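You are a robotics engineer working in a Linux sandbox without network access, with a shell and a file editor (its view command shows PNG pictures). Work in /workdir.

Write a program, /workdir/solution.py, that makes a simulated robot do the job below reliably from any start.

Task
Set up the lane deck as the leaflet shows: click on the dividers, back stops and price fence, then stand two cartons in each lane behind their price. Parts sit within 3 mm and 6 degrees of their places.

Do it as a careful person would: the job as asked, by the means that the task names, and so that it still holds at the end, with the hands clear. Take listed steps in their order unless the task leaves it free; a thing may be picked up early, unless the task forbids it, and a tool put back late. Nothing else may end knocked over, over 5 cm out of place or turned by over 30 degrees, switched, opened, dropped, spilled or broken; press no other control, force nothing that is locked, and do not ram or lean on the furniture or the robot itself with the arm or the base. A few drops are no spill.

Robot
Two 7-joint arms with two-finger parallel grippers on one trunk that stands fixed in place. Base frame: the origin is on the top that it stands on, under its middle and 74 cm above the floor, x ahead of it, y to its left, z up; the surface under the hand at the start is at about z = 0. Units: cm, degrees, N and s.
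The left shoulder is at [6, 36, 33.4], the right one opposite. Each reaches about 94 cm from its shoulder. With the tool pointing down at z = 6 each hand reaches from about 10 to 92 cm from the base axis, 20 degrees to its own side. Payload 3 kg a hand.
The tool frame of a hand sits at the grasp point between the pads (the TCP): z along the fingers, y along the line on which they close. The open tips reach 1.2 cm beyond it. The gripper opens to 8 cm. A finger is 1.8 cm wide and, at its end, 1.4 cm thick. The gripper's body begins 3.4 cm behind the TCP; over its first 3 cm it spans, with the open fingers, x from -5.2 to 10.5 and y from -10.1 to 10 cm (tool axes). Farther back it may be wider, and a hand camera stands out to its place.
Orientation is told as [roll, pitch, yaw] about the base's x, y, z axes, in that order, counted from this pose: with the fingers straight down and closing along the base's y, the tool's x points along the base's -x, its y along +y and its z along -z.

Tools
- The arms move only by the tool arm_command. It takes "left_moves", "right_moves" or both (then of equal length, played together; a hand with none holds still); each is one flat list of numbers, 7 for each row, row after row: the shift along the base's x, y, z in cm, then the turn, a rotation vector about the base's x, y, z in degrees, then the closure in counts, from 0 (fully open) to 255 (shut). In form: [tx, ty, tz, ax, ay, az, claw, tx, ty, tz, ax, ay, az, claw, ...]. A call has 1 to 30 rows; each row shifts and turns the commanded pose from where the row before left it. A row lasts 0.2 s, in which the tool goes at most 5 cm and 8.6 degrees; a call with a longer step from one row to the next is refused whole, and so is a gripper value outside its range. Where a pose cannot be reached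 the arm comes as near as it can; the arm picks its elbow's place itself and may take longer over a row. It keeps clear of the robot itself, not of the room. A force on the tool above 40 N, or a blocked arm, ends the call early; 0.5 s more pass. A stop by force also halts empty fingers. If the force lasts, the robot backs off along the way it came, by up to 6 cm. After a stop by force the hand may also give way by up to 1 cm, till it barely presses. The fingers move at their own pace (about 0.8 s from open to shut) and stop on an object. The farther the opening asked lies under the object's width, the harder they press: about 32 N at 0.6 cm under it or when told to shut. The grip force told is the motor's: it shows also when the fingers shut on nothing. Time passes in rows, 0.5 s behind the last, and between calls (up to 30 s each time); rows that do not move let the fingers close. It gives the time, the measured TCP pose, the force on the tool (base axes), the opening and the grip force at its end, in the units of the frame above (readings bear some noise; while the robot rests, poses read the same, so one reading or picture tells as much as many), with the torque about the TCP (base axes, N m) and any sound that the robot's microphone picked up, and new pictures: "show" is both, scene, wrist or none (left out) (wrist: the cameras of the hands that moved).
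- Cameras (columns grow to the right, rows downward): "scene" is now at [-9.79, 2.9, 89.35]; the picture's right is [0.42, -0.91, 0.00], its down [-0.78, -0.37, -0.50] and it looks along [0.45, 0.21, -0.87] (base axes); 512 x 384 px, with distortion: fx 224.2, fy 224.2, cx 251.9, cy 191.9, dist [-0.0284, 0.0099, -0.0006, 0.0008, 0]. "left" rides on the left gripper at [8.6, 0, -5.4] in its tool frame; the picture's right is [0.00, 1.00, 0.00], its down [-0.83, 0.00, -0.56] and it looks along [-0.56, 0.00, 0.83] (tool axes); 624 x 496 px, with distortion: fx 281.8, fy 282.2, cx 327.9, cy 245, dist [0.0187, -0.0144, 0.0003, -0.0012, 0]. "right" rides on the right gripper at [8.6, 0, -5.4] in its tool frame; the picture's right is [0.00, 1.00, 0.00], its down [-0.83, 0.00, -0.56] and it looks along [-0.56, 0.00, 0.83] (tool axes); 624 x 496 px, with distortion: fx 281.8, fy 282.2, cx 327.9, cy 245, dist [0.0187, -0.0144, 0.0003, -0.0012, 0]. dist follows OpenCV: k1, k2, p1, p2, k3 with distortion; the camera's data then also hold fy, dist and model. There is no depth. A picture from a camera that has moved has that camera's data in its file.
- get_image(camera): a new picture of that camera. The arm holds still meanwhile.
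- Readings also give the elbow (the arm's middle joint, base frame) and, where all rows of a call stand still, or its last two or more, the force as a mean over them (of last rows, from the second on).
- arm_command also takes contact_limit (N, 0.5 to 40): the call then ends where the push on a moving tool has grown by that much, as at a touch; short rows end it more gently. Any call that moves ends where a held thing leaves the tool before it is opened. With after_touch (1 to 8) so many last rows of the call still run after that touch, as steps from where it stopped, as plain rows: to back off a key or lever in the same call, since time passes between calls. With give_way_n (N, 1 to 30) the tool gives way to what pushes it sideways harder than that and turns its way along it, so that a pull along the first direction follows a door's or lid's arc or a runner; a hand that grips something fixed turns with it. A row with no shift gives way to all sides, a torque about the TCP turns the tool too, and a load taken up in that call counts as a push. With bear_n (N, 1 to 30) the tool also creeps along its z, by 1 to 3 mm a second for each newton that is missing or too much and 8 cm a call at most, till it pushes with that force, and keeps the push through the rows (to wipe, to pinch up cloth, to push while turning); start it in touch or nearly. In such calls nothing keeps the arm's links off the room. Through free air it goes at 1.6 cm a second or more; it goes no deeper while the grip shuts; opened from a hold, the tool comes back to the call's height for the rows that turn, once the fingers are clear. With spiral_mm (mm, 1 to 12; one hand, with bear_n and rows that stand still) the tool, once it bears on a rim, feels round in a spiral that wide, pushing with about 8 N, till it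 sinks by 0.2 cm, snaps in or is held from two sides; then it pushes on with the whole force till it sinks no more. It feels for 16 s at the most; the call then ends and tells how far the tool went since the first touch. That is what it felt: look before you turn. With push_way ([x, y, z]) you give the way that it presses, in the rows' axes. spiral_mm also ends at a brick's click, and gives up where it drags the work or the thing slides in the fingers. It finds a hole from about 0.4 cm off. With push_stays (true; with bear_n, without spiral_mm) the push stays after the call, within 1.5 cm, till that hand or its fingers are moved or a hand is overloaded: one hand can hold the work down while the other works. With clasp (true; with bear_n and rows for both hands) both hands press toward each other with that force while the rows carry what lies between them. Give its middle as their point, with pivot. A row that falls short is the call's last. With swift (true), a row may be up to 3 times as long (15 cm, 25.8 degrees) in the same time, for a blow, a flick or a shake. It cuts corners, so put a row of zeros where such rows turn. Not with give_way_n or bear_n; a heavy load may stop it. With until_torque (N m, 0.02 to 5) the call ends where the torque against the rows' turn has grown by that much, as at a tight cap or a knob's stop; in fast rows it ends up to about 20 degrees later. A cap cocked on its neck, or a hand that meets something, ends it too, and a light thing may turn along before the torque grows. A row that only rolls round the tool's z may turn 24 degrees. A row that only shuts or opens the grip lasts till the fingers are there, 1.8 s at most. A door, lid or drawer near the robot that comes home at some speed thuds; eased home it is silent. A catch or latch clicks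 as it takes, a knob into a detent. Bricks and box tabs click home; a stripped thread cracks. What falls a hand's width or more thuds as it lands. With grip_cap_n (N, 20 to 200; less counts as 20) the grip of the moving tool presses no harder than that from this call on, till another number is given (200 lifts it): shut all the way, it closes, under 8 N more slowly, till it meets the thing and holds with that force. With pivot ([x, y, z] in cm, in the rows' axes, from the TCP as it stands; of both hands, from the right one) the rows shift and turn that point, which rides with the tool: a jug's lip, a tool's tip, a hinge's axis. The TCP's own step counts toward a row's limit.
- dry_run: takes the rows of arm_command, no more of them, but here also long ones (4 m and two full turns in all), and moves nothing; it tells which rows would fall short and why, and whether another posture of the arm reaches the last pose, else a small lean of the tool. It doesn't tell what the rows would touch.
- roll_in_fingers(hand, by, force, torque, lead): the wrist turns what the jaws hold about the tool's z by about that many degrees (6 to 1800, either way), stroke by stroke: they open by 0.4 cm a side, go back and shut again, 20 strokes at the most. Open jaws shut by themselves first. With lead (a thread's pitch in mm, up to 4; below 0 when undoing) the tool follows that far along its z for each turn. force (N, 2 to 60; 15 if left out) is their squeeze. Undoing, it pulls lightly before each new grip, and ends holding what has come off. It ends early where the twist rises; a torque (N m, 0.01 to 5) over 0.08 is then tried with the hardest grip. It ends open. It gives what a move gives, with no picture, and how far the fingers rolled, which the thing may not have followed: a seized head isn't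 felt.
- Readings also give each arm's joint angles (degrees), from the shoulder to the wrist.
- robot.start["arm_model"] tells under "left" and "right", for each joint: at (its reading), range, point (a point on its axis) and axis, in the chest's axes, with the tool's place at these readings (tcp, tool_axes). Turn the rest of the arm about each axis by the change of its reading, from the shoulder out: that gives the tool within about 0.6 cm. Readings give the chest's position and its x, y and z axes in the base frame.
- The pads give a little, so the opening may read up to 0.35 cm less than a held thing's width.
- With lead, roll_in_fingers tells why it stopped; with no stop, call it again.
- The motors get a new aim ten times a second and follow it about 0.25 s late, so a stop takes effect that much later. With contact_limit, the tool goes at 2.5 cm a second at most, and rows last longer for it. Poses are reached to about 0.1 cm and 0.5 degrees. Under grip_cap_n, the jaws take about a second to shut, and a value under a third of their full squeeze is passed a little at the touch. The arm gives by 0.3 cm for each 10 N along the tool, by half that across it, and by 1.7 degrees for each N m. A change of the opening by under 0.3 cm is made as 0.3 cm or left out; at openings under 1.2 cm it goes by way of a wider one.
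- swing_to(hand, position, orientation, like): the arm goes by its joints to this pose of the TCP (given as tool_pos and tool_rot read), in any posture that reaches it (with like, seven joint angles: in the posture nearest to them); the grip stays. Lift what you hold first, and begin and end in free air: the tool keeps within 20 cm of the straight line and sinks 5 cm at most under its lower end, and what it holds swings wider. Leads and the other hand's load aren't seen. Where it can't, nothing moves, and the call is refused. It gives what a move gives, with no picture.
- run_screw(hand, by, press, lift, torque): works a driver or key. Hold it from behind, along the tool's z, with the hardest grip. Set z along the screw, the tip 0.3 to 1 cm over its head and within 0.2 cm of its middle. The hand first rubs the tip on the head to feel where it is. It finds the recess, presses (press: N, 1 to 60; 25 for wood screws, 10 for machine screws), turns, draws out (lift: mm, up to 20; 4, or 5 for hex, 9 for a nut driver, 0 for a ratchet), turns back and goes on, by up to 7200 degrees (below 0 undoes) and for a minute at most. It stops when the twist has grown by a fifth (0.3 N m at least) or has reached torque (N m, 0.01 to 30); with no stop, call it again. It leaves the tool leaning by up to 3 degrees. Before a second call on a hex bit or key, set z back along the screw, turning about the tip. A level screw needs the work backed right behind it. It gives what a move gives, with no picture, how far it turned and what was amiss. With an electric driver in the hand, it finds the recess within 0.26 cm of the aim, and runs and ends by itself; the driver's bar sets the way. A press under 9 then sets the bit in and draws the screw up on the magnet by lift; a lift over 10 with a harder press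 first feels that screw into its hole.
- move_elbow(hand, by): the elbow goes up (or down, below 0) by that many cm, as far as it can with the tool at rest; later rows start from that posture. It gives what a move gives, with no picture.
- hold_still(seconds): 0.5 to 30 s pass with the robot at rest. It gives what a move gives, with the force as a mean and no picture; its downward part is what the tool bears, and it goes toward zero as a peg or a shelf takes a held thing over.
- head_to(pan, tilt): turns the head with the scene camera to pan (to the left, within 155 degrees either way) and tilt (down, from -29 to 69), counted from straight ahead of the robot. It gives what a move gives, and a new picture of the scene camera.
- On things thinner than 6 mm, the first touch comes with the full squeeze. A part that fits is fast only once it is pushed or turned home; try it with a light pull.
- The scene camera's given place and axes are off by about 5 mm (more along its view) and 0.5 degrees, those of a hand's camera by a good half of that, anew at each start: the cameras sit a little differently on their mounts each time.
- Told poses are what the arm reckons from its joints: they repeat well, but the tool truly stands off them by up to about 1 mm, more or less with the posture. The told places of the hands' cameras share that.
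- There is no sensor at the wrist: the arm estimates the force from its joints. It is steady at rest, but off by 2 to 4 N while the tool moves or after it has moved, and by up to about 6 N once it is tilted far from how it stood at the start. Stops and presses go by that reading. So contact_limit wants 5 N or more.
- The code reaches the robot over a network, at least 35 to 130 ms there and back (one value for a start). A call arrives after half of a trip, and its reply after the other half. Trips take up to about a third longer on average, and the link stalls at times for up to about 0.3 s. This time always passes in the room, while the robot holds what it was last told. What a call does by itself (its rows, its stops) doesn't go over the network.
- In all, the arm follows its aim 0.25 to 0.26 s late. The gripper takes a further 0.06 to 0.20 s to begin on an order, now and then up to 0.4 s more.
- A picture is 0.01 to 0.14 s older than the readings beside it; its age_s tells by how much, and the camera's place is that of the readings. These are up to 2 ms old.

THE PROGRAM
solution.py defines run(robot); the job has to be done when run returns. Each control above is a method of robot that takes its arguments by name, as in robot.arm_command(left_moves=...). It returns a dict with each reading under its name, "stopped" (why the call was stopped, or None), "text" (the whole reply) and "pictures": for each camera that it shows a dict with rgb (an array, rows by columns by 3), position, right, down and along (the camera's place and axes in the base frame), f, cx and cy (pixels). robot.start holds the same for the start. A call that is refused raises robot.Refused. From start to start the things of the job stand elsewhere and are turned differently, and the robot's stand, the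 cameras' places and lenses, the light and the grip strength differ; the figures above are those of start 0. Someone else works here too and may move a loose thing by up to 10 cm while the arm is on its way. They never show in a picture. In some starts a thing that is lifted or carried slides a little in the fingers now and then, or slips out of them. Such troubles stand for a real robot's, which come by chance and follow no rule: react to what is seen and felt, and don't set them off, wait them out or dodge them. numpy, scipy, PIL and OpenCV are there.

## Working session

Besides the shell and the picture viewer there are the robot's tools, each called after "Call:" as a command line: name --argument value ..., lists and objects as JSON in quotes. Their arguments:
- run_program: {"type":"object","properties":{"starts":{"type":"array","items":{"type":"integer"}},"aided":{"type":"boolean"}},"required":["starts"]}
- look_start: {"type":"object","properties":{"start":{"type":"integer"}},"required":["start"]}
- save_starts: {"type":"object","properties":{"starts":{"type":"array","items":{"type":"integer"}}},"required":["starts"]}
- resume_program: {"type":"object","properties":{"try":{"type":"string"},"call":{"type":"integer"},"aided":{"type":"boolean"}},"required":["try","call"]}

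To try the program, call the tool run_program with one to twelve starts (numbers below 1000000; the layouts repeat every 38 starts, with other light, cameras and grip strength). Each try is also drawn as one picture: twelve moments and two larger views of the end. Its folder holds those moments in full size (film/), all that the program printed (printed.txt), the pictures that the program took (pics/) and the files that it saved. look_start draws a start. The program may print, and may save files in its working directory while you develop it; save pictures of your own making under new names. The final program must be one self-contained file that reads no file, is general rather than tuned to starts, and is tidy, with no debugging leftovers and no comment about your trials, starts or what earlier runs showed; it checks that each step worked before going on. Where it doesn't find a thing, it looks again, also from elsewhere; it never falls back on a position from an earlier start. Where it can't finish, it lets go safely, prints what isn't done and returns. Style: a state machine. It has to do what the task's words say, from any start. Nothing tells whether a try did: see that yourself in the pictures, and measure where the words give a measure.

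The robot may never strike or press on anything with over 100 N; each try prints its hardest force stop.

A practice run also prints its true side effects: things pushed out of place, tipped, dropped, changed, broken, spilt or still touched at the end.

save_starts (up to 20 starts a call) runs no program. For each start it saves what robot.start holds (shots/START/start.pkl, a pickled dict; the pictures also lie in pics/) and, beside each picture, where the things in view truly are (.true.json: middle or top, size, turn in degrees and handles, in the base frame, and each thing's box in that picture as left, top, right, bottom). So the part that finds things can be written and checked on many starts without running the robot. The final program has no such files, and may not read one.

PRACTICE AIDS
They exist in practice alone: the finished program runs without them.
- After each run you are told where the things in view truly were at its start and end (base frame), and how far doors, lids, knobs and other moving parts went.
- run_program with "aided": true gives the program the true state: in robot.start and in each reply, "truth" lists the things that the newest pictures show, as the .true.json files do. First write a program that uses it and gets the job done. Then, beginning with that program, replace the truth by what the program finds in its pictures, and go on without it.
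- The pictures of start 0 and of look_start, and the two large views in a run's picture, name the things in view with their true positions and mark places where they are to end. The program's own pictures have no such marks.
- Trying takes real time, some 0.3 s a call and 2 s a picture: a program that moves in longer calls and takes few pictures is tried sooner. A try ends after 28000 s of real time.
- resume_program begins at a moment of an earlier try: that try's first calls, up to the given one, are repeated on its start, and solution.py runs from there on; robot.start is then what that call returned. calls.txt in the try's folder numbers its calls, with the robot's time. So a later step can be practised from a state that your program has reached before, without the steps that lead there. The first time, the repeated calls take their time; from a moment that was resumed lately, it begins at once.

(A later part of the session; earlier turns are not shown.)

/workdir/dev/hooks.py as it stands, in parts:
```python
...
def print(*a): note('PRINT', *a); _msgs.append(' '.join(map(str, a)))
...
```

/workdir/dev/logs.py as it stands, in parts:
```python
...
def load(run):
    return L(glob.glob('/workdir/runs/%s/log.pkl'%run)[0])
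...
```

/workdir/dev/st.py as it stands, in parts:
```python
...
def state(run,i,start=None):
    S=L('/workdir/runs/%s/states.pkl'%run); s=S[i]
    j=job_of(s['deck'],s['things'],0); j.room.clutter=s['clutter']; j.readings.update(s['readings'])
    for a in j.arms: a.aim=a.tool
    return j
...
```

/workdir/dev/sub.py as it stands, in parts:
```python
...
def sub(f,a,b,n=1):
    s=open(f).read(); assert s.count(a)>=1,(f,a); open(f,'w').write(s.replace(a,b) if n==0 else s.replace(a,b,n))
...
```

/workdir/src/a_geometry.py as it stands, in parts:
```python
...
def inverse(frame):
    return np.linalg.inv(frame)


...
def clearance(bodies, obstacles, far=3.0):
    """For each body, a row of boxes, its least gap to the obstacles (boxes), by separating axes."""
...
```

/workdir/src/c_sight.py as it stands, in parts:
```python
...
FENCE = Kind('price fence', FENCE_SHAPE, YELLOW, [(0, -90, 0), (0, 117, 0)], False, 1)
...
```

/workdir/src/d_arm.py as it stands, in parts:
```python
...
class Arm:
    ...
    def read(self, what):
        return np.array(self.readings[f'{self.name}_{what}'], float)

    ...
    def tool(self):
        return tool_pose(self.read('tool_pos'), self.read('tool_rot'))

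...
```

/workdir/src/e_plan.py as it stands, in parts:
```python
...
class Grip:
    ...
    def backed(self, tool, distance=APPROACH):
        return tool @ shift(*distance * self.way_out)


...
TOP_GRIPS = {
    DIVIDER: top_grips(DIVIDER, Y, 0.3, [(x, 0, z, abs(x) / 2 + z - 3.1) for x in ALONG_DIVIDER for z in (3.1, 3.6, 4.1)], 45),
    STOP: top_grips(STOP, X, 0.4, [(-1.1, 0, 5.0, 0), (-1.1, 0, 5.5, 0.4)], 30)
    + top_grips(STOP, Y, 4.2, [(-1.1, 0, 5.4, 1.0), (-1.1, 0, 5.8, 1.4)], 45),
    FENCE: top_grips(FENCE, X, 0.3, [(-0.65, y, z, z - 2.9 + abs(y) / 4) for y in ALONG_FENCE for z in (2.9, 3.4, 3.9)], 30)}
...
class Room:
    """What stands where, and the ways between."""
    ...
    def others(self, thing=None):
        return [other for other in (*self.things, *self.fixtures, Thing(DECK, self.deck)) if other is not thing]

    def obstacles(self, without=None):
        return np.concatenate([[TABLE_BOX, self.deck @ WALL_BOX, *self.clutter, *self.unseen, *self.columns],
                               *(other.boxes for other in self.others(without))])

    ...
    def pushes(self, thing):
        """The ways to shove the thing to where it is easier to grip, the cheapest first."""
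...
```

View /workdir/runs/023_start3/film.png

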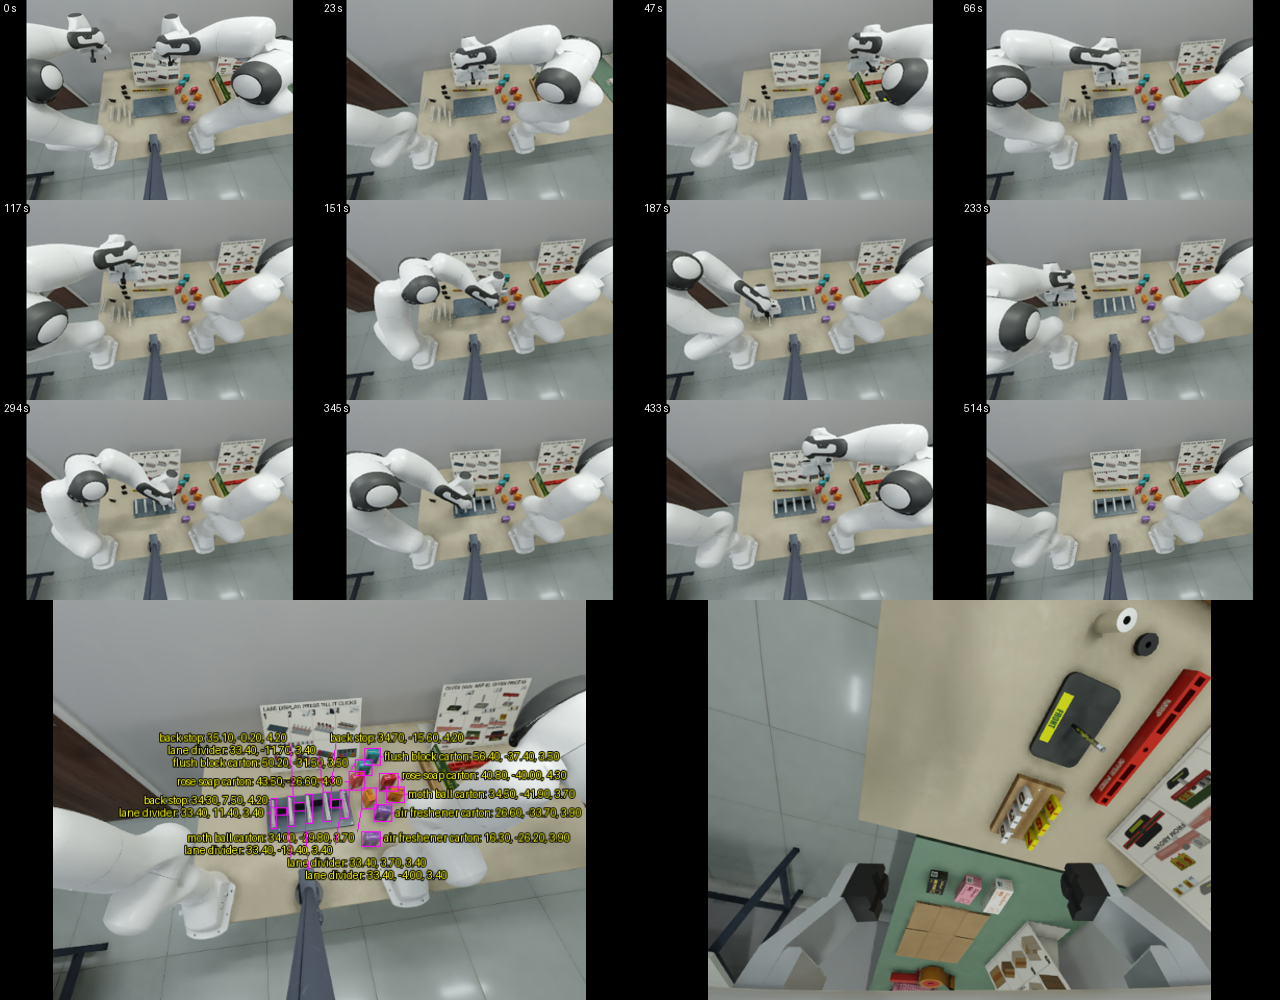

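```bash
cd /workdir && grep -n -B1 -A6 "^LEAFLET\|^DECK =\|^ARM_FOOT" src/*.py | cut -c1-200 | head -50; cat > tmp/q2.py <<'E'
from dev.st import *
for run,i in (('023_start3',11),('023_start25',13)):
    j=state(run,i); r=j.room
    f=[t for t in r.things if t.kind is FENCE][0]
    names=['table','wall']+['clutter']*len(r.clutter)+['col']*2+[o.kind.name for o in r.others(f) for b in o.boxes]
    ob=r.obstacles(f)
    print(run)
    for g in TOP_GRIPS[FENCE]:
        if abs(g.tool[1,3])>2 : continue
        out=[]
        for d in (0,2.5,5):
            H=g.backed(f.frame@g.tool,d)@g.hand_before
            G=np.array([[clearance([[h]],[o],3)[0] for o in ob] for h in H])
            a,b=np.unravel_index(G.argmin(),G.shape); out.append('%.2f h%d %s'%(G.min(),a,names[b]))
        print(g.tool[:3,3],g.tool[:3,2],g.tool[:3,0],out)
E
python3 -m tmp.q2 | head -90
```

```text
src/c_sight.py-115-KINDS = [*CARTONS, STOP, FENCE, DIVIDER]
src/c_sight.py:116:LEAFLET = Kind('leaflet', Shape(prism([(0, 0), (19.3, 0), (9.65, 26.5)], 21)), PALE, [], False, 1)
src/c_sight.py:117:LEAFLET.shape.boxes = np.array([spin(y=20) @ box(-0.35, 9, -21.6, 21.6, -3, 28.8), box(9, 20, -21.6, 21.6, 0, 27)])
src/c_sight.py:118:LEAFLET.shows[:] = 1
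src/c_sight.py:119:DECK = Kind('deck', Shape(moved(DECK_BOX, CUBE)), GROUND, [], False, 1)
src/c_sight.py:120:ARM_FOOT = Kind("arm's foot", Shape(block(-16, 8.3, 9, 14)), PALE, [], False, 2)
src/c_sight.py-121-HEAD_POLE = Kind("head's pole", Shape(block(-6, 6, 6, 2), block(-3.5, 3.5, 3.5, 85)), DARK, [], False, 1)
src/c_sight.py-122-
src/c_sight.py-123-
src/c_sight.py-124-class Thing:
src/c_sight.py-125-    """One part, with its pose and, once it has been put there, its place."""
src/c_sight.py-126-
023_start3
[-0.65 -1.6   2.9 ] [ 0.   -0.5  -0.87] [ 0.   -0.87  0.5 ] ['-2.00 h6 leaflet', '-1.00 h6 leaflet', '0.00 h6 leaflet']
[-0.65 -1.6   2.9 ] [ 0.   -0.26 -0.97] [ 0.    0.97 -0.26] ['-1.00 h6 leaflet', '0.00 h6 leaflet', '0.00 h6 leaflet']
[-0.65 -1.6   2.9 ] [ 0.   -0.26 -0.97] [ 0.   -0.97  0.26] ['-1.00 h6 leaflet', '0.00 h6 leaflet', '0.00 h6 leaflet']
[-0.65 -1.6   2.9 ] [ 0.  0. -1.] [-0.  1.  0.] ['-1.00 h6 leaflet', '0.00 h6 leaflet', '0.00 h6 leaflet']
[-0.65 -1.6   2.9 ] [ 0.  0. -1.] [ 0. -1.  0.] ['-1.00 h6 leaflet', '0.00 h6 leaflet', '0.00 h6 leaflet']
[-0.65 -1.6   2.9 ] [ 0.    0.26 -0.97] [-0.    0.97  0.26] ['-1.00 h6 leaflet', '0.00 h6 leaflet', '0.00 h6 leaflet']
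[-0.65 -1.6   2.9 ] [ 0.    0.26 -0.97] [ 0.   -0.97 -0.26] ['-1.00 h6 leaflet', '0.00 h6 leaflet', '0.00 h6 leaflet']
[-0.65 -1.6   2.9 ] [ 0.    0.5  -0.87] [-0.    0.87  0.5 ] ['-1.00 h6 leaflet', '0.00 h6 leaflet', '0.00 h6 leaflet']
[-0.65 -1.6   3.4 ] [ 0.   -0.5  -0.87] [ 0.   -0.87  0.5 ] ['-1.00 h6 leaflet', '-1.00 h6 leaflet', '0.00 h6 leaflet']
[-0.65 -1.6   3.4 ] [ 0.   -0.26 -0.97] [ 0.    0.97 -0.26] ['-1.00 h6 leaflet', '0.00 h6 leaflet', '0.00 h6 leaflet']
[-0.65 -1.6   3.4 ] [ 0.   -0.26 -0.97] [ 0.   -0.97  0.26] ['-1.00 h6 leaflet', '0.00 h6 leaflet', '0.00 h6 leaflet']
[-0.65 -1.6   3.4 ] [ 0.  0. -1.] [-0.  1.  0.] ['-1.00 h6 leaflet', '0.00 h6 leaflet', '0.00 h6 leaflet']
[-0.65 -1.6   3.4 ] [ 0.  0. -1.] [ 0. -1.  0.] ['-1.00 h6 leaflet', '0.00 h6 leaflet', '0.00 h6 leaflet']
[-0.65 -1.6   3.4 ] [ 0.    0.26 -0.97] [-0.    0.97  0.26] ['-1.00 h6 leaflet', '0.00 h6 leaflet', '0.00 h6 leaflet']
[-0.65 -1.6   3.4 ] [ 0.    0.26 -0.97] [ 0.   -0.97 -0.26] ['-1.00 h6 leaflet', '0.00 h6 leaflet', '0.00 h6 leaflet']
[-0.65 -1.6   3.4 ] [ 0.    0.5  -0.87] [-0.    0.87  0.5 ] ['-1.00 h6 leaflet', '0.00 h6 leaflet', '0.00 h6 leaflet']
[-0.65 -1.6   3.9 ] [ 0.   -0.5  -0.87] [ 0.   -0.87  0.5 ] ['-1.00 h6 leaflet', '0.00 h6 leaflet', '0.00 h6 leaflet']
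[-0.65 -1.6   3.9 ] [ 0.   -0.26 -0.97] [ 0.    0.97 -0.26] ['-1.00 h6 leaflet', '0.00 h6 leaflet', '0.00 h6 leaflet']
[-0.65 -1.6   3.9 ] [ 0.   -0.26 -0.97] [ 0.   -0.97  0.26] ['-1.00 h6 leaflet', '0.00 h6 leaflet', '0.00 h6 leaflet']
[-0.65 -1.6   3.9 ] [ 0.  0. -1.] [-0.  1.  0.] ['-1.00 h6 leaflet', '0.00 h6 leaflet', '0.00 h6 leaflet']
[-0.65 -1.6   3.9 ] [ 0.  0. -1.] [ 0. -1.  0.] ['-1.00 h6 leaflet', '0.00 h6 leaflet', '0.00 h6 leaflet']
[-0.65 -1.6   3.9 ] [ 0.    0.26 -0.97] [-0.    0.97  0.26] ['0.00 h6 leaflet', '0.00 h6 leaflet', '0.00 h6 leaflet']
[-0.65 -1.6   3.9 ] [ 0.    0.26 -0.97] [ 0.   -0.97 -0.26] ['0.00 h6 leaflet', '0.00 h6 leaflet', '0.00 h6 leaflet']
[-0.65 -1.6   3.9 ] [ 0.    0.5  -0.87] [-0.    0.87  0.5 ] ['-1.00 h6 leaflet', '0.00 h6 leaflet', '0.00 h6 leaflet']
[-0.65  1.6   2.9 ] [ 0.   -0.5  -0.87] [ 0.   -0.87  0.5 ] ['-2.00 h6 leaflet', '-1.00 h6 leaflet', '0.00 h6 leaflet']
[-0.65  1.6   2.9 ] [ 0.   -0.26 -0.97] [ 0.    0.97 -0.26] ['-1.00 h6 leaflet', '-1.00 h6 leaflet', '0.00 h6 leaflet']
[-0.65  1.6   2.9 ] [ 0.   -0.26 -0.97] [ 0.   -0.97  0.26] ['-1.00 h6 leaflet', '-1.00 h6 leaflet', '0.00 h6 leaflet']
[-0.65  1.6   2.9 ] [ 0.  0. -1.] [-0.  1.  0.] ['-1.00 h6 leaflet', '0.00 h6 leaflet', '0.00 h6 leaflet']
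[-0.65  1.6   2.9 ] [ 0.  0. -1.] [ 0. -1.  0.] ['-1.00 h6 leaflet', '0.00 h6 leaflet', '0.00 h6 leaflet']
[-0.65  1.6   2.9 ] [ 0.    0.26 -0.97] [-0.    0.97  0.26] ['-1.00 h6 leaflet', '0.00 h6 leaflet', '0.00 h6 leaflet']
[-0.65  1.6   2.9 ] [ 0.    0.26 -0.97] [ 0.   -0.97 -0.26] ['-1.00 h6 leaflet', '0.00 h6 leaflet', '0.00 h6 leaflet']
[-0.65  1.6   2.9 ] [ 0.    0.5  -0.87] [-0.    0.87  0.5 ] ['-1.00 h6 leaflet', '0.00 h6 leaflet', '0.00 h6 leaflet']
[-0.65  1.6   3.4 ] [ 0.   -0.5  -0.87] [ 0.   -0.87  0.5 ] ['-2.00 h6 leaflet', '-1.00 h6 leaflet', '0.00 h6 leaflet']
[-0.65  1.6   3.4 ] [ 0.   -0.26 -0.97] [ 0.    0.97 -0.26] ['-1.00 h6 leaflet', '0.00 h6 leaflet', '0.00 h6 leaflet']
[-0.65  1.6   3.4 ] [ 0.   -0.26 -0.97] [ 0.   -0.97  0.26] ['-1.00 h6 leaflet', '0.00 h6 leaflet', '0.00 h6 leaflet']
[-0.65  1.6   3.4 ] [ 0.  0. -1.] [-0.  1.  0.] ['-1.00 h6 leaflet', '0.00 h6 leaflet', '0.00 h6 leaflet']
[-0.65  1.6   3.4 ] [ 0.  0. -1.] [ 0. -1.  0.] ['-1.00 h6 leaflet', '0.00 h6 leaflet', '0.00 h6 leaflet']
[-0.65  1.6   3.4 ] [ 0.    0.26 -0.97] [-0.    0.97  0.26] ['-1.00 h6 leaflet', '0.00 h6 leaflet', '0.00 h6 leaflet']
[-0.65  1.6   3.4 ] [ 0.    0.26 -0.97] [ 0.   -0.97 -0.26] ['-1.00 h6 leaflet', '0.00 h6 leaflet', '0.00 h6 leaflet']
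[-0.65  1.6   3.4 ] [ 0.    0.5  -0.87] [-0.    0.87  0.5 ] ['-1.00 h6 leaflet', '0.00 h6 leaflet', '0.00 h6 leaflet']
[-0.65  1.6   3.9 ] [ 0.   -0.5  -0.87] [ 0.   -0.87  0.5 ] ['-1.00 h6 leaflet', '-1.00 h6 leaflet', '0.00 h6 leaflet']
[-0.65  1.6   3.9 ] [ 0.   -0.26 -0.97] [ 0.    0.97 -0.26] ['-1.00 h6 leaflet', '0.00 h6 leaflet', '0.00 h6 leaflet']
[-0.65  1.6   3.9 ] [ 0.   -0.26 -0.97] [ 0.   -0.97  0.26] ['-1.00 h6 leaflet', '0.00 h6 leaflet', '0.00 h6 leaflet']
[-0.65  1.6   3.9 ] [ 0.  0. -1.] [-0.  1.  0.] ['-1.00 h6 leaflet', '0.00 h6 leaflet', '0.00 h6 leaflet']
[-0.65  1.6   3.9 ] [ 0.  0. -1.] [ 0. -1.  0.] ['-1.00 h6 leaflet', '0.00 h6 leaflet', '0.00 h6 leaflet']
[-0.65  1.6   3.9 ] [ 0.    0.26 -0.97] [-0.    0.97  0.26] ['-1.00 h6 leaflet', '0.00 h6 leaflet', '0.00 h6 leaflet']
[-0.65  1.6   3.9 ] [ 0.    0.26 -0.97] [ 0.   -0.97 -0.26] ['-1.00 h6 leaflet', '0.00 h6 leaflet', '0.00 h6 leaflet']
[-0.65  1.6   3.9 ] [ 0.    0.5  -0.87] [-0.    0.87  0.5 ] ['-1.00 h6 leaflet', '0.00 h6 leaflet', '0.00 h6 leaflet']
023_start25
[-0.65 -1.6   2.9 ] [ 0.   -0.5  -0.87] [ 0.   -0.87  0.5 ] ['-2.00 h6 leaflet', '-1.00 h6 leaflet', '0.00 h6 leaflet']
[-0.65 -1.6   2.9 ] [ 0.   -0.26 -0.97] [ 0.    0.97 -0.26] ['-1.00 h6 leaflet', '0.00 h6 leaflet', '0.00 h6 leaflet']
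[-0.65 -1.6   2.9 ] [ 0.   -0.26 -0.97] [ 0.   -0.97  0.26] ['-1.00 h6 leaflet', '0.00 h6 leaflet', '0.00 h6 leaflet']
[-0.65 -1.6   2.9 ] [ 0.  0. -1.] [-0.  1.  0.] ['-2.00 h6 leaflet', '-1.00 h6 leaflet', '0.00 h6 leaflet']
[-0.65 -1.6   2.9 ] [ 0.  0. -1.] [ 0. -1.  0.] ['-2.00 h6 leaflet', '-1.00 h6 leaflet', '0.00 h6 leaflet']
[-0.65 -1.6   2.9 ] [ 0.    0.26 -0.97] [-0.    0.97  0.26] ['-2.00 h6 leaflet', '-1.00 h6 leaflet', '0.00 h6 leaflet']
[-0.65 -1.6   2.9 ] [ 0.    0.26 -0.97] [ 0.   -0.97 -0.26] ['-2.00 h6 leaflet', '-1.00 h6 leaflet', '0.00 h6 leaflet']
[-0.65 -1.6   2.9 ] [ 0.    0.5  -0.87] [-0.    0.87  0.5 ] ['-2.00 h6 leaflet', '-1.00 h6 leaflet', '0.00 h6 leaflet']
[-0.65 -1.6   3.4 ] [ 0.   -0.5  -0.87] [ 0.   -0.87  0.5 ] ['-1.00 h6 leaflet', '0.00 h6 leaflet', '0.00 h6 leaflet']
[-0.65 -1.6   3.4 ] [ 0.   -0.26 -0.97] [ 0.    0.97 -0.26] ['-1.00 h6 leaflet', '0.00 h6 leaflet', '0.00 h6 leaflet']
[-0.65 -1.6   3.4 ] [ 0.   -0.26 -0.97] [ 0.   -0.97  0.26] ['-1.00 h6 leaflet', '0.00 h6 leaflet', '0.00 h6 leaflet']
[-0.65 -1.6   3.4 ] [ 0.  0. -1.] [-0.  1.  0.] ['-1.00 h6 leaflet', '0.00 h6 leaflet', '0.00 h6 leaflet']
[-0.65 -1.6   3.4 ] [ 0.  0. -1.] [ 0. -1.  0.] ['-1.00 h6 leaflet', '0.00 h6 leaflet', '0.00 h6 leaflet']
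[-0.65 -1.6   3.4 ] [ 0.    0.26 -0.97] [-0.    0.97  0.26] ['-2.00 h6 leaflet', '-1.00 h6 leaflet', '0.00 h6 leaflet']
[-0.65 -1.6   3.4 ] [ 0.    0.26 -0.97] [ 0.   -0.97 -0.26] ['-2.00 h6 leaflet', '-1.00 h6 leaflet', '0.00 h6 leaflet']
[-0.65 -1.6   3.4 ] [ 0.    0.5  -0.87] [-0.    0.87  0.5 ] ['-2.00 h6 leaflet', '-1.00 h6 leaflet', '0.00 h6 leaflet']
[-0.65 -1.6   3.9 ] [ 0.   -0.5  -0.87] [ 0.   -0.87  0.5 ] ['-1.00 h6 leaflet', '0.00 h6 leaflet', '0.00 h6 leaflet']
[-0.65 -1.6   3.9 ] [ 0.   -0.26 -0.97] [ 0.    0.97 -0.26] ['-1.00 h6 leaflet', '0.00 h6 leaflet', '0.00 h6 leaflet']
[-0.65 -1.6   3.9 ] [ 0.   -0.26 -0.97] [ 0.   -0.97  0.26] ['-1.00 h6 leaflet', '0.00 h6 leaflet', '0.00 h6 leaflet']
[-0.65 -1.6   3.9 ] [ 0.  0. -1.] [-0.  1.  0.] ['-1.00 h6 leaflet', '0.00 h6 leaflet', '0.00 h6 leaflet']
[-0.65 -1.6   3.9 ] [ 0.  0. -1.] [ 0. -1.  0.] ['-1.00 h6 leaflet', '0.00 h6 leaflet', '0.00 h6 leaflet']
[-0.65 -1.6   3.9 ] [ 0.    0.26 -0.97] [-0.    0.97  0.26] ['-1.00 h6 leaflet', '-1.00 h6 leaflet', '0.00 h6 leaflet']
[-0.65 -1.6   3.9 ] [ 0.    0.26 -0.97] [ 0.   -0.97 -0.26] ['-1.00 h6 leaflet', '-1.00 h6 leaflet', '0.00 h6 leaflet']
[-0.65 -1.6   3.9 ] [ 0.    0.5  -0.87] [-0.    0.87  0.5 ] ['-2.00 h6 leaflet', '-1.00 h6 leaflet', '0.00 h6 leaflet']
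[-0.65  1.6   2.9 ] [ 0.   -0.5  -0.87] [ 0.   -0.87  0.5 ] ['-1.00 h6 leaflet', '0.00 h6 leaflet', '0.00 h6 leaflet']
[-0.65  1.6   2.9 ] [ 0.   -0.26 -0.97] [ 0.    0.97 -0.26] ['-1.00 h6 leaflet', '0.00 h6 leaflet', '0.00 h6 leaflet']
[-0.65  1.6   2.9 ] [ 0.   -0.26 -0.97] [ 0.   -0.97  0.26] ['-1.00 h6 leaflet', '0.00 h6 leaflet', '0.00 h6 leaflet']
[-0.65  1.6   2.9 ] [ 0.  0. -1.] [-0.  1.  0.] ['-1.00 h6 leaflet', '0.00 h6 leaflet', '0.00 h6 leaflet']
[-0.65  1.6   2.9 ] [ 0.  0. -1.] [ 0. -1.  0.] ['-1.00 h6 leaflet', '0.00 h6 leaflet', '0.00 h6 leaflet']
[-0.65  1.6   2.9 ] [ 0.    0.26 -0.97] [-0.    0.97  0.26] ['-2.00 h6 leaflet', '-1.00 h6 leaflet', '0.00 h6 leaflet']
[-0.65  1.6   2.9 ] [ 0.    0.26 -0.97] [ 0.   -0.97 -0.26] ['-2.00 h6 leaflet', '-1.00 h6 leaflet', '0.00 h6 leaflet']
[-0.65  1.6   2.9 ] [ 0.    0.5  -0.87] [-0.    0.87  0.5 ] ['-2.00 h6 leaflet', '-1.00 h6 leaflet', '0.00 h6 leaflet']
[-0.65  1.6   3.4 ] [ 0.   -0.5  -0.87] [ 0.   -0.87  0.5 ] ['-1.00 h6 leaflet', '0.00 h6 leaflet', '0.00 h6 leaflet']
[-0.65  1.6   3.4 ] [ 0.   -0.26 -0.97] [ 0.    0.97 -0.26] ['-1.00 h6 leaflet', '0.00 h6 leaflet', '0.00 h6 leaflet']
[-0.65  1.6   3.4 ] [ 0.   -0.26 -0.97] [ 0.   -0.97  0.26] ['-1.00 h6 leaflet', '0.00 h6 leaflet', '0.00 h6 leaflet']
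[-0.65  1.6   3.4 ] [ 0.  0. -1.] [-0.  1.  0.] ['-1.00 h6 leaflet', '0.00 h6 leaflet', '0.00 h6 leaflet']
[-0.65  1.6   3.4 ] [ 0.  0. -1.] [ 0. -1.  0.] ['-1.00 h6 leaflet', '0.00 h6 leaflet', '0.00 h6 leaflet']
[-0.65  1.6   3.4 ] [ 0.    0.26 -0.97] [-0.    0.97  0.26] ['-1.00 h6 leaflet', '0.00 h6 leaflet', '0.00 h6 leaflet']
[-0.65  1.6   3.4 ] [ 0.    0.26 -0.97] [ 0.   -0.97 -0.26] ['-1.00 h6 leaflet', '0.00 h6 leaflet', '0.00 h6 leaflet']
[-0.65  1.6   3.4 ] [ 0.    0.5  -0.87] [-0.    0.87  0.5 ] ['-2.00 h6 leaflet', '-1.00 h6 leaflet', '0.00 h6 leaflet']
```

```bash
cd /workdir && grep -n -A32 "^def clearance" src/a_geometry.py; cat > tmp/q3.py <<'E'
from dev.st import *
for run,i in (('023_start3',11),('023_start25',13)):
    j=state(run,i); r=j.room
    f=[t for t in r.things if t.kind is FENCE][0]
    names=['table','wall']+['clutter']*len(r.clutter)+['col']*2+[o.kind.name for o in r.others() for b in o.boxes]
    ob=r.obstacles()
    orig=Room.reach_costs; n=[0]
    def spy(arm,tools,options,obstacles,taking=True):
        c=orig(arm,tools,options,obstacles,taking)
        if len(tools)==20 and n[0]<4:
            n[0]+=1; print(arm.name,c)
            if arm.name=='left':
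              for t,g in list(zip(tools,options))[::3]:
                out=[]
                for d in (0,2.5,5):
                    H=g.backed(t,d)@g.hand_before
                    G=np.array([[clearance([[h]],[o],3)[0] for o in obstacles] for h in H])
                    a,b=np.unravel_index(G.argmin(),G.shape); out.append('%.2f h%d %s'%(G.min(),a,names[b] if len(obstacles)==len(ob) else b))
                print('   ',(inverse(r.deck)@t)[:3,3],out)
        return c
    Room.reach_costs=staticmethod(spy)
    r.pushes(f); Room.reach_costs=staticmethod(orig)
E
python3 -m tmp.q3 | cut -c1-200
```

```text
79:def clearance(bodies, obstacles, far=3.0):
80-    """For each body, a row of boxes, its least gap to the obstacles (boxes), by separating axes."""
81-    bodies = np.asarray(bodies)
82-    obstacles = np.broadcast_to(obstacles, (len(bodies),) + np.shape(obstacles)[-3:])
83-    reach = [np.abs(boxes[..., :3, :3]).sum(-1) for boxes in (bodies, obstacles)]
84-    offset = np.abs(bodies[:, :, None, :3, 3] - obstacles[:, None, :, :3, 3])
85-    body, i, j = np.nonzero((offset - reach[0][:, :, None] - reach[1][:, None]).max(-1) < far)
86-    first, second = bodies[body, i, :3], obstacles[body, j, :3]
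87-    a, b = (unit(boxes[..., :3].transpose(0, 2, 1)) for boxes in (first, second))
88-    axes = np.concatenate([a, b, unit(np.cross(a[:, :, None], b[:, None]).reshape(-1, 9, 3))], axis=1)
89-    gaps = np.abs(axes @ (first - second)[..., 3:])[..., 0]
90-    gaps -= np.abs(axes @ first[..., :3]).sum(-1) + np.abs(axes @ second[..., :3]).sum(-1)
91-    gaps[np.linalg.norm(axes, axis=-1) < 0.5] = -np.inf
92-    least = np.full(len(bodies), far)
93-    np.minimum.at(least, body, gaps.max(axis=1))
94-    return least
left [ inf  inf  inf  inf  inf  inf  inf  inf  inf  inf  inf 1.3   inf 1.09  inf  inf  inf  inf  inf  inf]
    [19.18  2.17  1.55] ['0.00 h0 table', '0.00 h7 leaflet', '1.00 h7 leaflet']
    [18.78 -0.83  1.55] ['0.00 h0 table', '0.00 h7 leaflet', '1.00 h7 leaflet']
    [18.98  0.67  1.58] ['0.00 h0 table', '0.00 h7 leaflet', '1.00 h7 leaflet']
    [19.38  5.17  1.58] ['0.00 h0 table', '0.00 h7 leaflet', '1.00 h7 leaflet']
    [19.18  3.67  1.61] ['0.00 h0 table', '1.00 h0 price fence', '2.00 h0 price fence']
    [25.78  2.17  1.65] ['-5.00 h7 leaflet', '-4.00 h7 leaflet', '-3.00 h7 leaflet']
    [25.78 -0.83  1.65] ['-5.00 h7 leaflet', '-4.00 h7 leaflet', '-3.00 h7 leaflet']
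right [ inf  inf  inf  inf  inf  inf  inf  inf  inf  inf  inf 1.3   inf 1.09  inf  inf  inf  inf  inf  inf]
left [0.98 0.98 0.98 0.98 0.98  inf  inf 1.02  inf  inf  inf  inf 1.09  inf  inf  inf  inf 1.49  inf  inf]
    [13.78  2.17  1.55] ['0.00 h0 0', '1.00 h8 29', '3.00 h0 0']
    [13.78 -0.83  1.55] ['0.00 h0 0', '1.00 h8 29', '3.00 h0 0']
    [13.78  0.67  1.58] ['0.00 h0 0', '0.00 h8 32', '3.00 h0 0']
    [13.78  5.17  1.58] ['0.00 h0 0', '1.00 h8 29', '3.00 h0 0']
    [13.78  3.67  1.61] ['0.00 h0 0', '0.00 h8 29', '2.00 h8 29']
    [13.88  2.17  1.65] ['0.00 h0 0', '0.00 h8 29', '1.00 h8 29']
    [13.88 -0.83  1.65] ['-1.00 h8 44', '0.00 h8 29', '1.00 h8 29']
right [0.98 0.98 0.98 0.98 0.98  inf  inf 1.02  inf  inf  inf  inf 1.09  inf  inf  inf  inf 1.49  inf  inf]
left [inf inf inf inf inf inf inf inf inf inf inf inf inf inf inf inf inf inf inf inf]
    [17.81 -3.15  1.55] ['-1.00 h7 leaflet', '0.00 h7 leaflet', '0.00 h7 leaflet']
    [18.21 -6.15  1.55] ['-1.00 h7 leaflet', '0.00 h7 leaflet', '0.00 h7 leaflet']
    [18.01 -4.65  1.58] ['0.00 h0 table', '0.00 h7 leaflet', '1.00 h7 leaflet']
    [17.51 -0.15  1.58] ['0.00 h0 table', '0.00 h7 leaflet', '1.00 h7 leaflet']
    [17.61 -1.65  1.61] ['0.00 h0 table', '0.00 h7 leaflet', '1.00 h7 leaflet']
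    [24.41 -3.15  1.65] ['-6.00 h7 leaflet', '-4.00 h7 leaflet', '-3.00 h7 leaflet']
    [24.41 -6.15  1.65] ['-6.00 h7 leaflet', '-4.00 h7 leaflet', '-3.00 h7 leaflet']
right [inf inf inf inf inf inf inf inf inf inf inf inf inf inf inf inf inf inf inf inf]
```

```bash
cd /workdir && python3 - <<'E'
from dev.sub import *
sub('src/a_geometry.py' ,"least = np.full(len(bodies), far)","least = np.full(len(bodies), float(far))") if False else None
import re
p='src/a_geometry.py'; s=open(p).read(); s=s.replace("least = np.full(len(bodies), far)","least = np.full(len(bodies), float(far))"); open(p,'w').write(s)
E
cat dev/sub.py; ls shots | sort -n | tr '\n' ' '; ls tmp/*.py | tr '\n' ' '; ls shots/18/pics; python3 - <<'E'
import json
for c in ('scene','left','right'):
    d=json.load(open('/workdir/shots/18/pics/000_%s.true.json'%c)); t=d['things'] if isinstance(d,dict) else d
    print(c,len(t),[x['name'] for x in t]); 
print(t[0])
E
cat tmp/p5.py; head -30 tmp/p3.py
```

```text
S='src/c_sight.py'; A='src/d_arm.py'; P='src/e_plan.py'; J='src/f_job.py'; H='dev/hooks.py'; B='src/b_deck.py'; C='src/c_shapes.py'
def sub(f,a,b,n=1):
    s=open(f).read(); assert s.count(a)>=1,(f,a); open(f,'w').write(s.replace(a,b) if n==0 else s.replace(a,b,n))
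def between(f,a,b,new):
    s=open(f).read(); i=s.index(a); j=s.index(b,i+1) if b else len(s); open(f,'w').write(s[:i]+new+s[j:])
0 1 2 3 4 5 6 7 8 9 10 11 12 13 14 15 16 17 18 19 20 21 22 23 24 25 26 27 28 29 30 31 32 33 34 35 36 37 38 39 tmp/a.py tmp/a1.py tmp/a2.py tmp/a3.py tmp/ag.py tmp/ba.py tmp/base.py tmp/col.py tmp/colplot.py tmp/d1.py tmp/d2.py tmp/e1.py tmp/e2.py tmp/e3.py tmp/ev1.py tmp/ev2.py tmp/exp1.py tmp/exp2.py tmp/exp3.py tmp/faces.py tmp/gmm.py tmp/gmmout.py tmp/h1.py tmp/h2.py tmp/hcol.py tmp/i1.py tmp/lf.py tmp/mont.py tmp/p1.py tmp/p2.py tmp/p3.py tmp/p4.py tmp/p5.py tmp/q1.py tmp/q2.py tmp/q3.py tmp/r1.py tmp/s1.py tmp/sc.py tmp/survey_job.py tmp/t1.py tmp/t2.py tmp/t3.py tmp/t4.py tmp/v1.py tmp/v2.py tmp/v3.py 000_left.json
000_left.png
000_left.true.json
000_right.json
000_right.png
000_right.true.json
000_scene.json
000_scene.png
000_scene.true.json
scene 16 ['rose soap carton', 'rose soap carton', 'air freshener carton', 'air freshener carton', 'flush block carton', 'flush block carton', 'moth ball carton', 'moth ball carton', 'lane divider', 'lane divider', 'lane divider', 'lane divider', 'lane divider', 'back stop', 'back stop', 'back stop']
left 16 ['rose soap carton', 'rose soap carton', 'air freshener carton', 'air freshener carton', 'flush block carton', 'flush block carton', 'moth ball carton', 'moth ball carton', 'lane divider', 'lane divider', 'lane divider', 'lane divider', 'lane divider', 'back stop', 'back stop', 'back stop']
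right 16 ['rose soap carton', 'rose soap carton', 'air freshener carton', 'air freshener carton', 'flush block carton', 'flush block carton', 'moth ball carton', 'moth ball carton', 'lane divider', 'lane divider', 'lane divider', 'lane divider', 'lane divider', 'back stop', 'back stop', 'back stop']
{'name': 'rose soap carton', 'centre': [36.1, -8.1, 4.3], 'size': [5.5, 2.8, 8.5], 'yaw': -153.0, 'tilt': 0, 'foot_top_z': [0.0, 8.5]}
# offline planning for parts fallen on the table
from dev.mock import *
import multiprocessing as mp
E=[L('runs/%s/log.pkl'%r)[21] for r in ('018_start7','018_start2','018_start12','018_start6')]
def one(seed):
    g=np.random.default_rng(seed); e=E[seed%4]; deck=e['deck']
    j=job_of(deck,e['things']); r=j.room
    kind=[DIVIDER,STOP,FENCE,CARTONS[g.integers(4)],CARTONS[g.integers(4)],DIVIDER][seed//4%6]; step=[DIVIDER,STOP,FENCE].index(kind) if kind not in CARTONS else 3
    for s in j.steps[:step]:
        for p in s:
            t=next(t for t in r.things if t.kind is p.kind and not t.place); t.frame,t.place=p.frame,p
    same=[t for t in r.things if t.kind is kind]; t=same[g.integers(len(same))]; home=t.middle
    for o in same:
        if o is not t: r.things.remove(o)
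    for _ in range(200):
        ri=g.integers(1,len(kind.rests)); rest=kind.rests[ri]
        t.frame=shift(*home[:2]+g.normal(size=2)*(4 if kind is not FENCE else 2))@spin(z=g.uniform(0,360) if kind is not FENCE else g.normal()*8)@rest
        if clearance([t.boxes],r.obstacles(t)[1:])[0]>0: break
    else: return None
    t0=time.time(); p=next(p for p in j.steps[step] if p.kind is kind)
    m=next((m for m in r.options(p) if j.feasible(m)),None)
    return (seed,kind.name[:6],ri,moved(inverse(deck),t.middle)[:2],m and (type(m).__name__,m.thing is t,m.arm.name,'%.1f'%m.cost,m.grip.tool[:3,3].round(1).tolist(),round(m.grip.width,2),'take z %.2f'%m.grasp[2,2],'up %.1f'%m.goal[2,2]),'%.1f s'%(time.time()-t0))
if __name__=='__main__':
    for o in mp.Pool(2).imap(one,range(int(sys.argv[1]),int(sys.argv[2]))):
        if o: print(*o,flush=True)
from dev.mock import *
e=L('runs/014_start3/log.pkl')[-1]; j=job_of(e['deck'],e['things']); room=j.room
thing=[t for t in room.things if t.kind is FENCE][0]; self=room
local, obstacles, hand = inverse(self.deck) @ thing.frame, self.obstacles(thing), hand_boxes(FULL_OPENING)
(x, y, _), askew = moved(local, thing.kind.shape.middle), math.atan(local[0, 1] / local[1, 1])
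lanes = np.array([[self.deck @ shift(x + behind, y, 1.55 + lean / 100) @ spin(y=-lean) @ spin(z=yaw) @ TOOL_DOWN for behind in np.arange(7, -8, -0.1)] for lean in (0, 10, 20) for yaw in (0, 180)])
S=[lane[np.argmax(clearance(lane[:, None] @ hand, thing.boxes) < .5)] for lane in lanes]
for s in S: print((inverse(self.deck)@s)[:3,3],s[:3,2],[clearance([s@hand[i:i+1]],obstacles)[0].round(2) for i in range(len(hand))])
```

```bash
cd /workdir && python3 -m tmp.q1 | grep -v "^clutter\|carton\|divider  \|back stop  \|foot\|pole" | cut -c1-200;  python3 -m tmp.q3 | cut -c1-200 | tail -12
```

```text
price fence            [15.78  2.17  1.7 ] base [49.09 -1.84] yaw -6 z [ 0. -0.  1.] 
leaflet                [31.65 -5.67 13.25] base [64.97 -9.68] yaw -1 z [0. 0. 1.] 
deck                   [-0.95 -0.    0.7 ] base [32.37 -4.02] yaw -0 z [0. 0. 1.] 
left takes []
right takes []
48 2.659581184387207
Push left price fence [49.09 -1.84  1.7 ] -> None [46.59 -1.84 -0.  ] grip [2.53 1.76 1.58] w8.0 z[ 0.05  0.01 -1.  ] cost 3.0
Push right price fence [49.09 -1.84  1.7 ] -> None [46.59 -1.84 -0.  ] grip [2.53 1.76 1.58] w8.0 z[ 0.05  0.01 -1.  ] cost 3.0
Push left price fence [49.09 -1.84  1.7 ] -> None [46.09 -1.85 -0.  ] grip [2.53 1.76 1.58] w8.0 z[ 0.05  0.01 -1.  ] cost 3.1
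Push right price fence [49.09 -1.84  1.7 ] -> None [46.09 -1.85 -0.  ] grip [2.53 1.76 1.58] w8.0 z[ 0.05  0.01 -1.  ] cost 3.1
Push left price fence [49.09 -1.84  1.7 ] -> None [46.59 -1.84 -0.  ] grip [2.53 1.76 1.61] w8.0 z[ 0.1   0.01 -0.99] cost 3.1
price fence            [14.41 -3.15  1.7 ] base [47.72 -2.13] yaw 7 z [0. 0. 1.] 
leaflet                [30.15 -6.33 13.25] base [63.45 -5.36] yaw 1 z [0. 0. 1.] 
deck                   [-0.95  0.    0.7 ] base [32.36  1.05] yaw 0 z [0. 0. 1.] 
left takes []
right takes []
8 1.6979787349700928
Push left price fence [47.72 -2.13  1.7 ] -> None [45.72 -2.13 -0.  ] grip [ 2.58 -0.3   1.61] w8.0 z[ 0.1  -0.01 -0.99] cost 5.5
Push right price fence [47.72 -2.13  1.7 ] -> None [45.72 -2.13 -0.  ] grip [ 2.58 -0.3   1.61] w8.0 z[ 0.1  -0.01 -0.99] cost 5.5
Push left price fence [47.72 -2.13  1.7 ] -> None [45.72 -2.13 -0.  ] grip [ 2.61 -1.81  1.61] w8.0 z[ 0.1  -0.01 -0.99] cost 6.0
Push right price fence [47.72 -2.13  1.7 ] -> None [45.72 -2.13 -0.  ] grip [ 2.61 -1.81  1.61] w8.0 z[ 0.1  -0.01 -0.99] cost 6.0
Push left price fence [47.72 -2.13  1.7 ] -> None [46.22 -2.13 -0.  ] grip [ 2.58 -0.3   1.61] w8.0 z[ 0.1  -0.01 -0.99] cost 7.2
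    [17.01 -3.15  1.65] ['0.26 h0 table', '1.05 h8 divider', '1.79 h3 price fence']
    [17.31 -6.15  1.65] ['-1.00 h8 divider', '1.02 h4 price fence', '1.79 h3 price fence']
right [ inf  inf  inf  inf  inf  inf  inf  inf  inf  inf 1.06 1.24  inf  inf  inf 1.1  1.1   inf  inf  inf]
left [0.98 0.98 0.98 0.98 0.98 1.02 1.02  inf  inf  inf 1.11 1.11  inf  inf  inf  inf  inf  inf  inf  inf]
    [14.61 -3.15  1.55] ['0.30 h0 0', '1.51 h8 38', '3.00 h0 0']
    [14.61 -6.15  1.55] ['0.30 h0 0', '1.51 h8 38', '3.00 h0 0']
    [14.51 -4.65  1.58] ['0.28 h0 0', '1.11 h8 38', '3.00 h0 0']
    [14.51 -0.15  1.58] ['-0.03 h8 50', '1.11 h8 38', '3.00 h0 0']
    [14.51 -1.65  1.61] ['-0.62 h8 50', '0.78 h8 38', '2.76 h8 29']
    [14.41 -3.15  1.65] ['0.03 h8 40', '0.19 h8 38', '1.91 h8 38']
    [14.41 -6.15  1.65] ['-1.00 h8 48', '0.19 h8 38', '1.91 h8 32']
right [0.98 0.98 0.98 0.98 0.98 1.02 1.02  inf  inf  inf 1.11 1.11  inf  inf  inf  inf  inf  inf  inf  inf]
```

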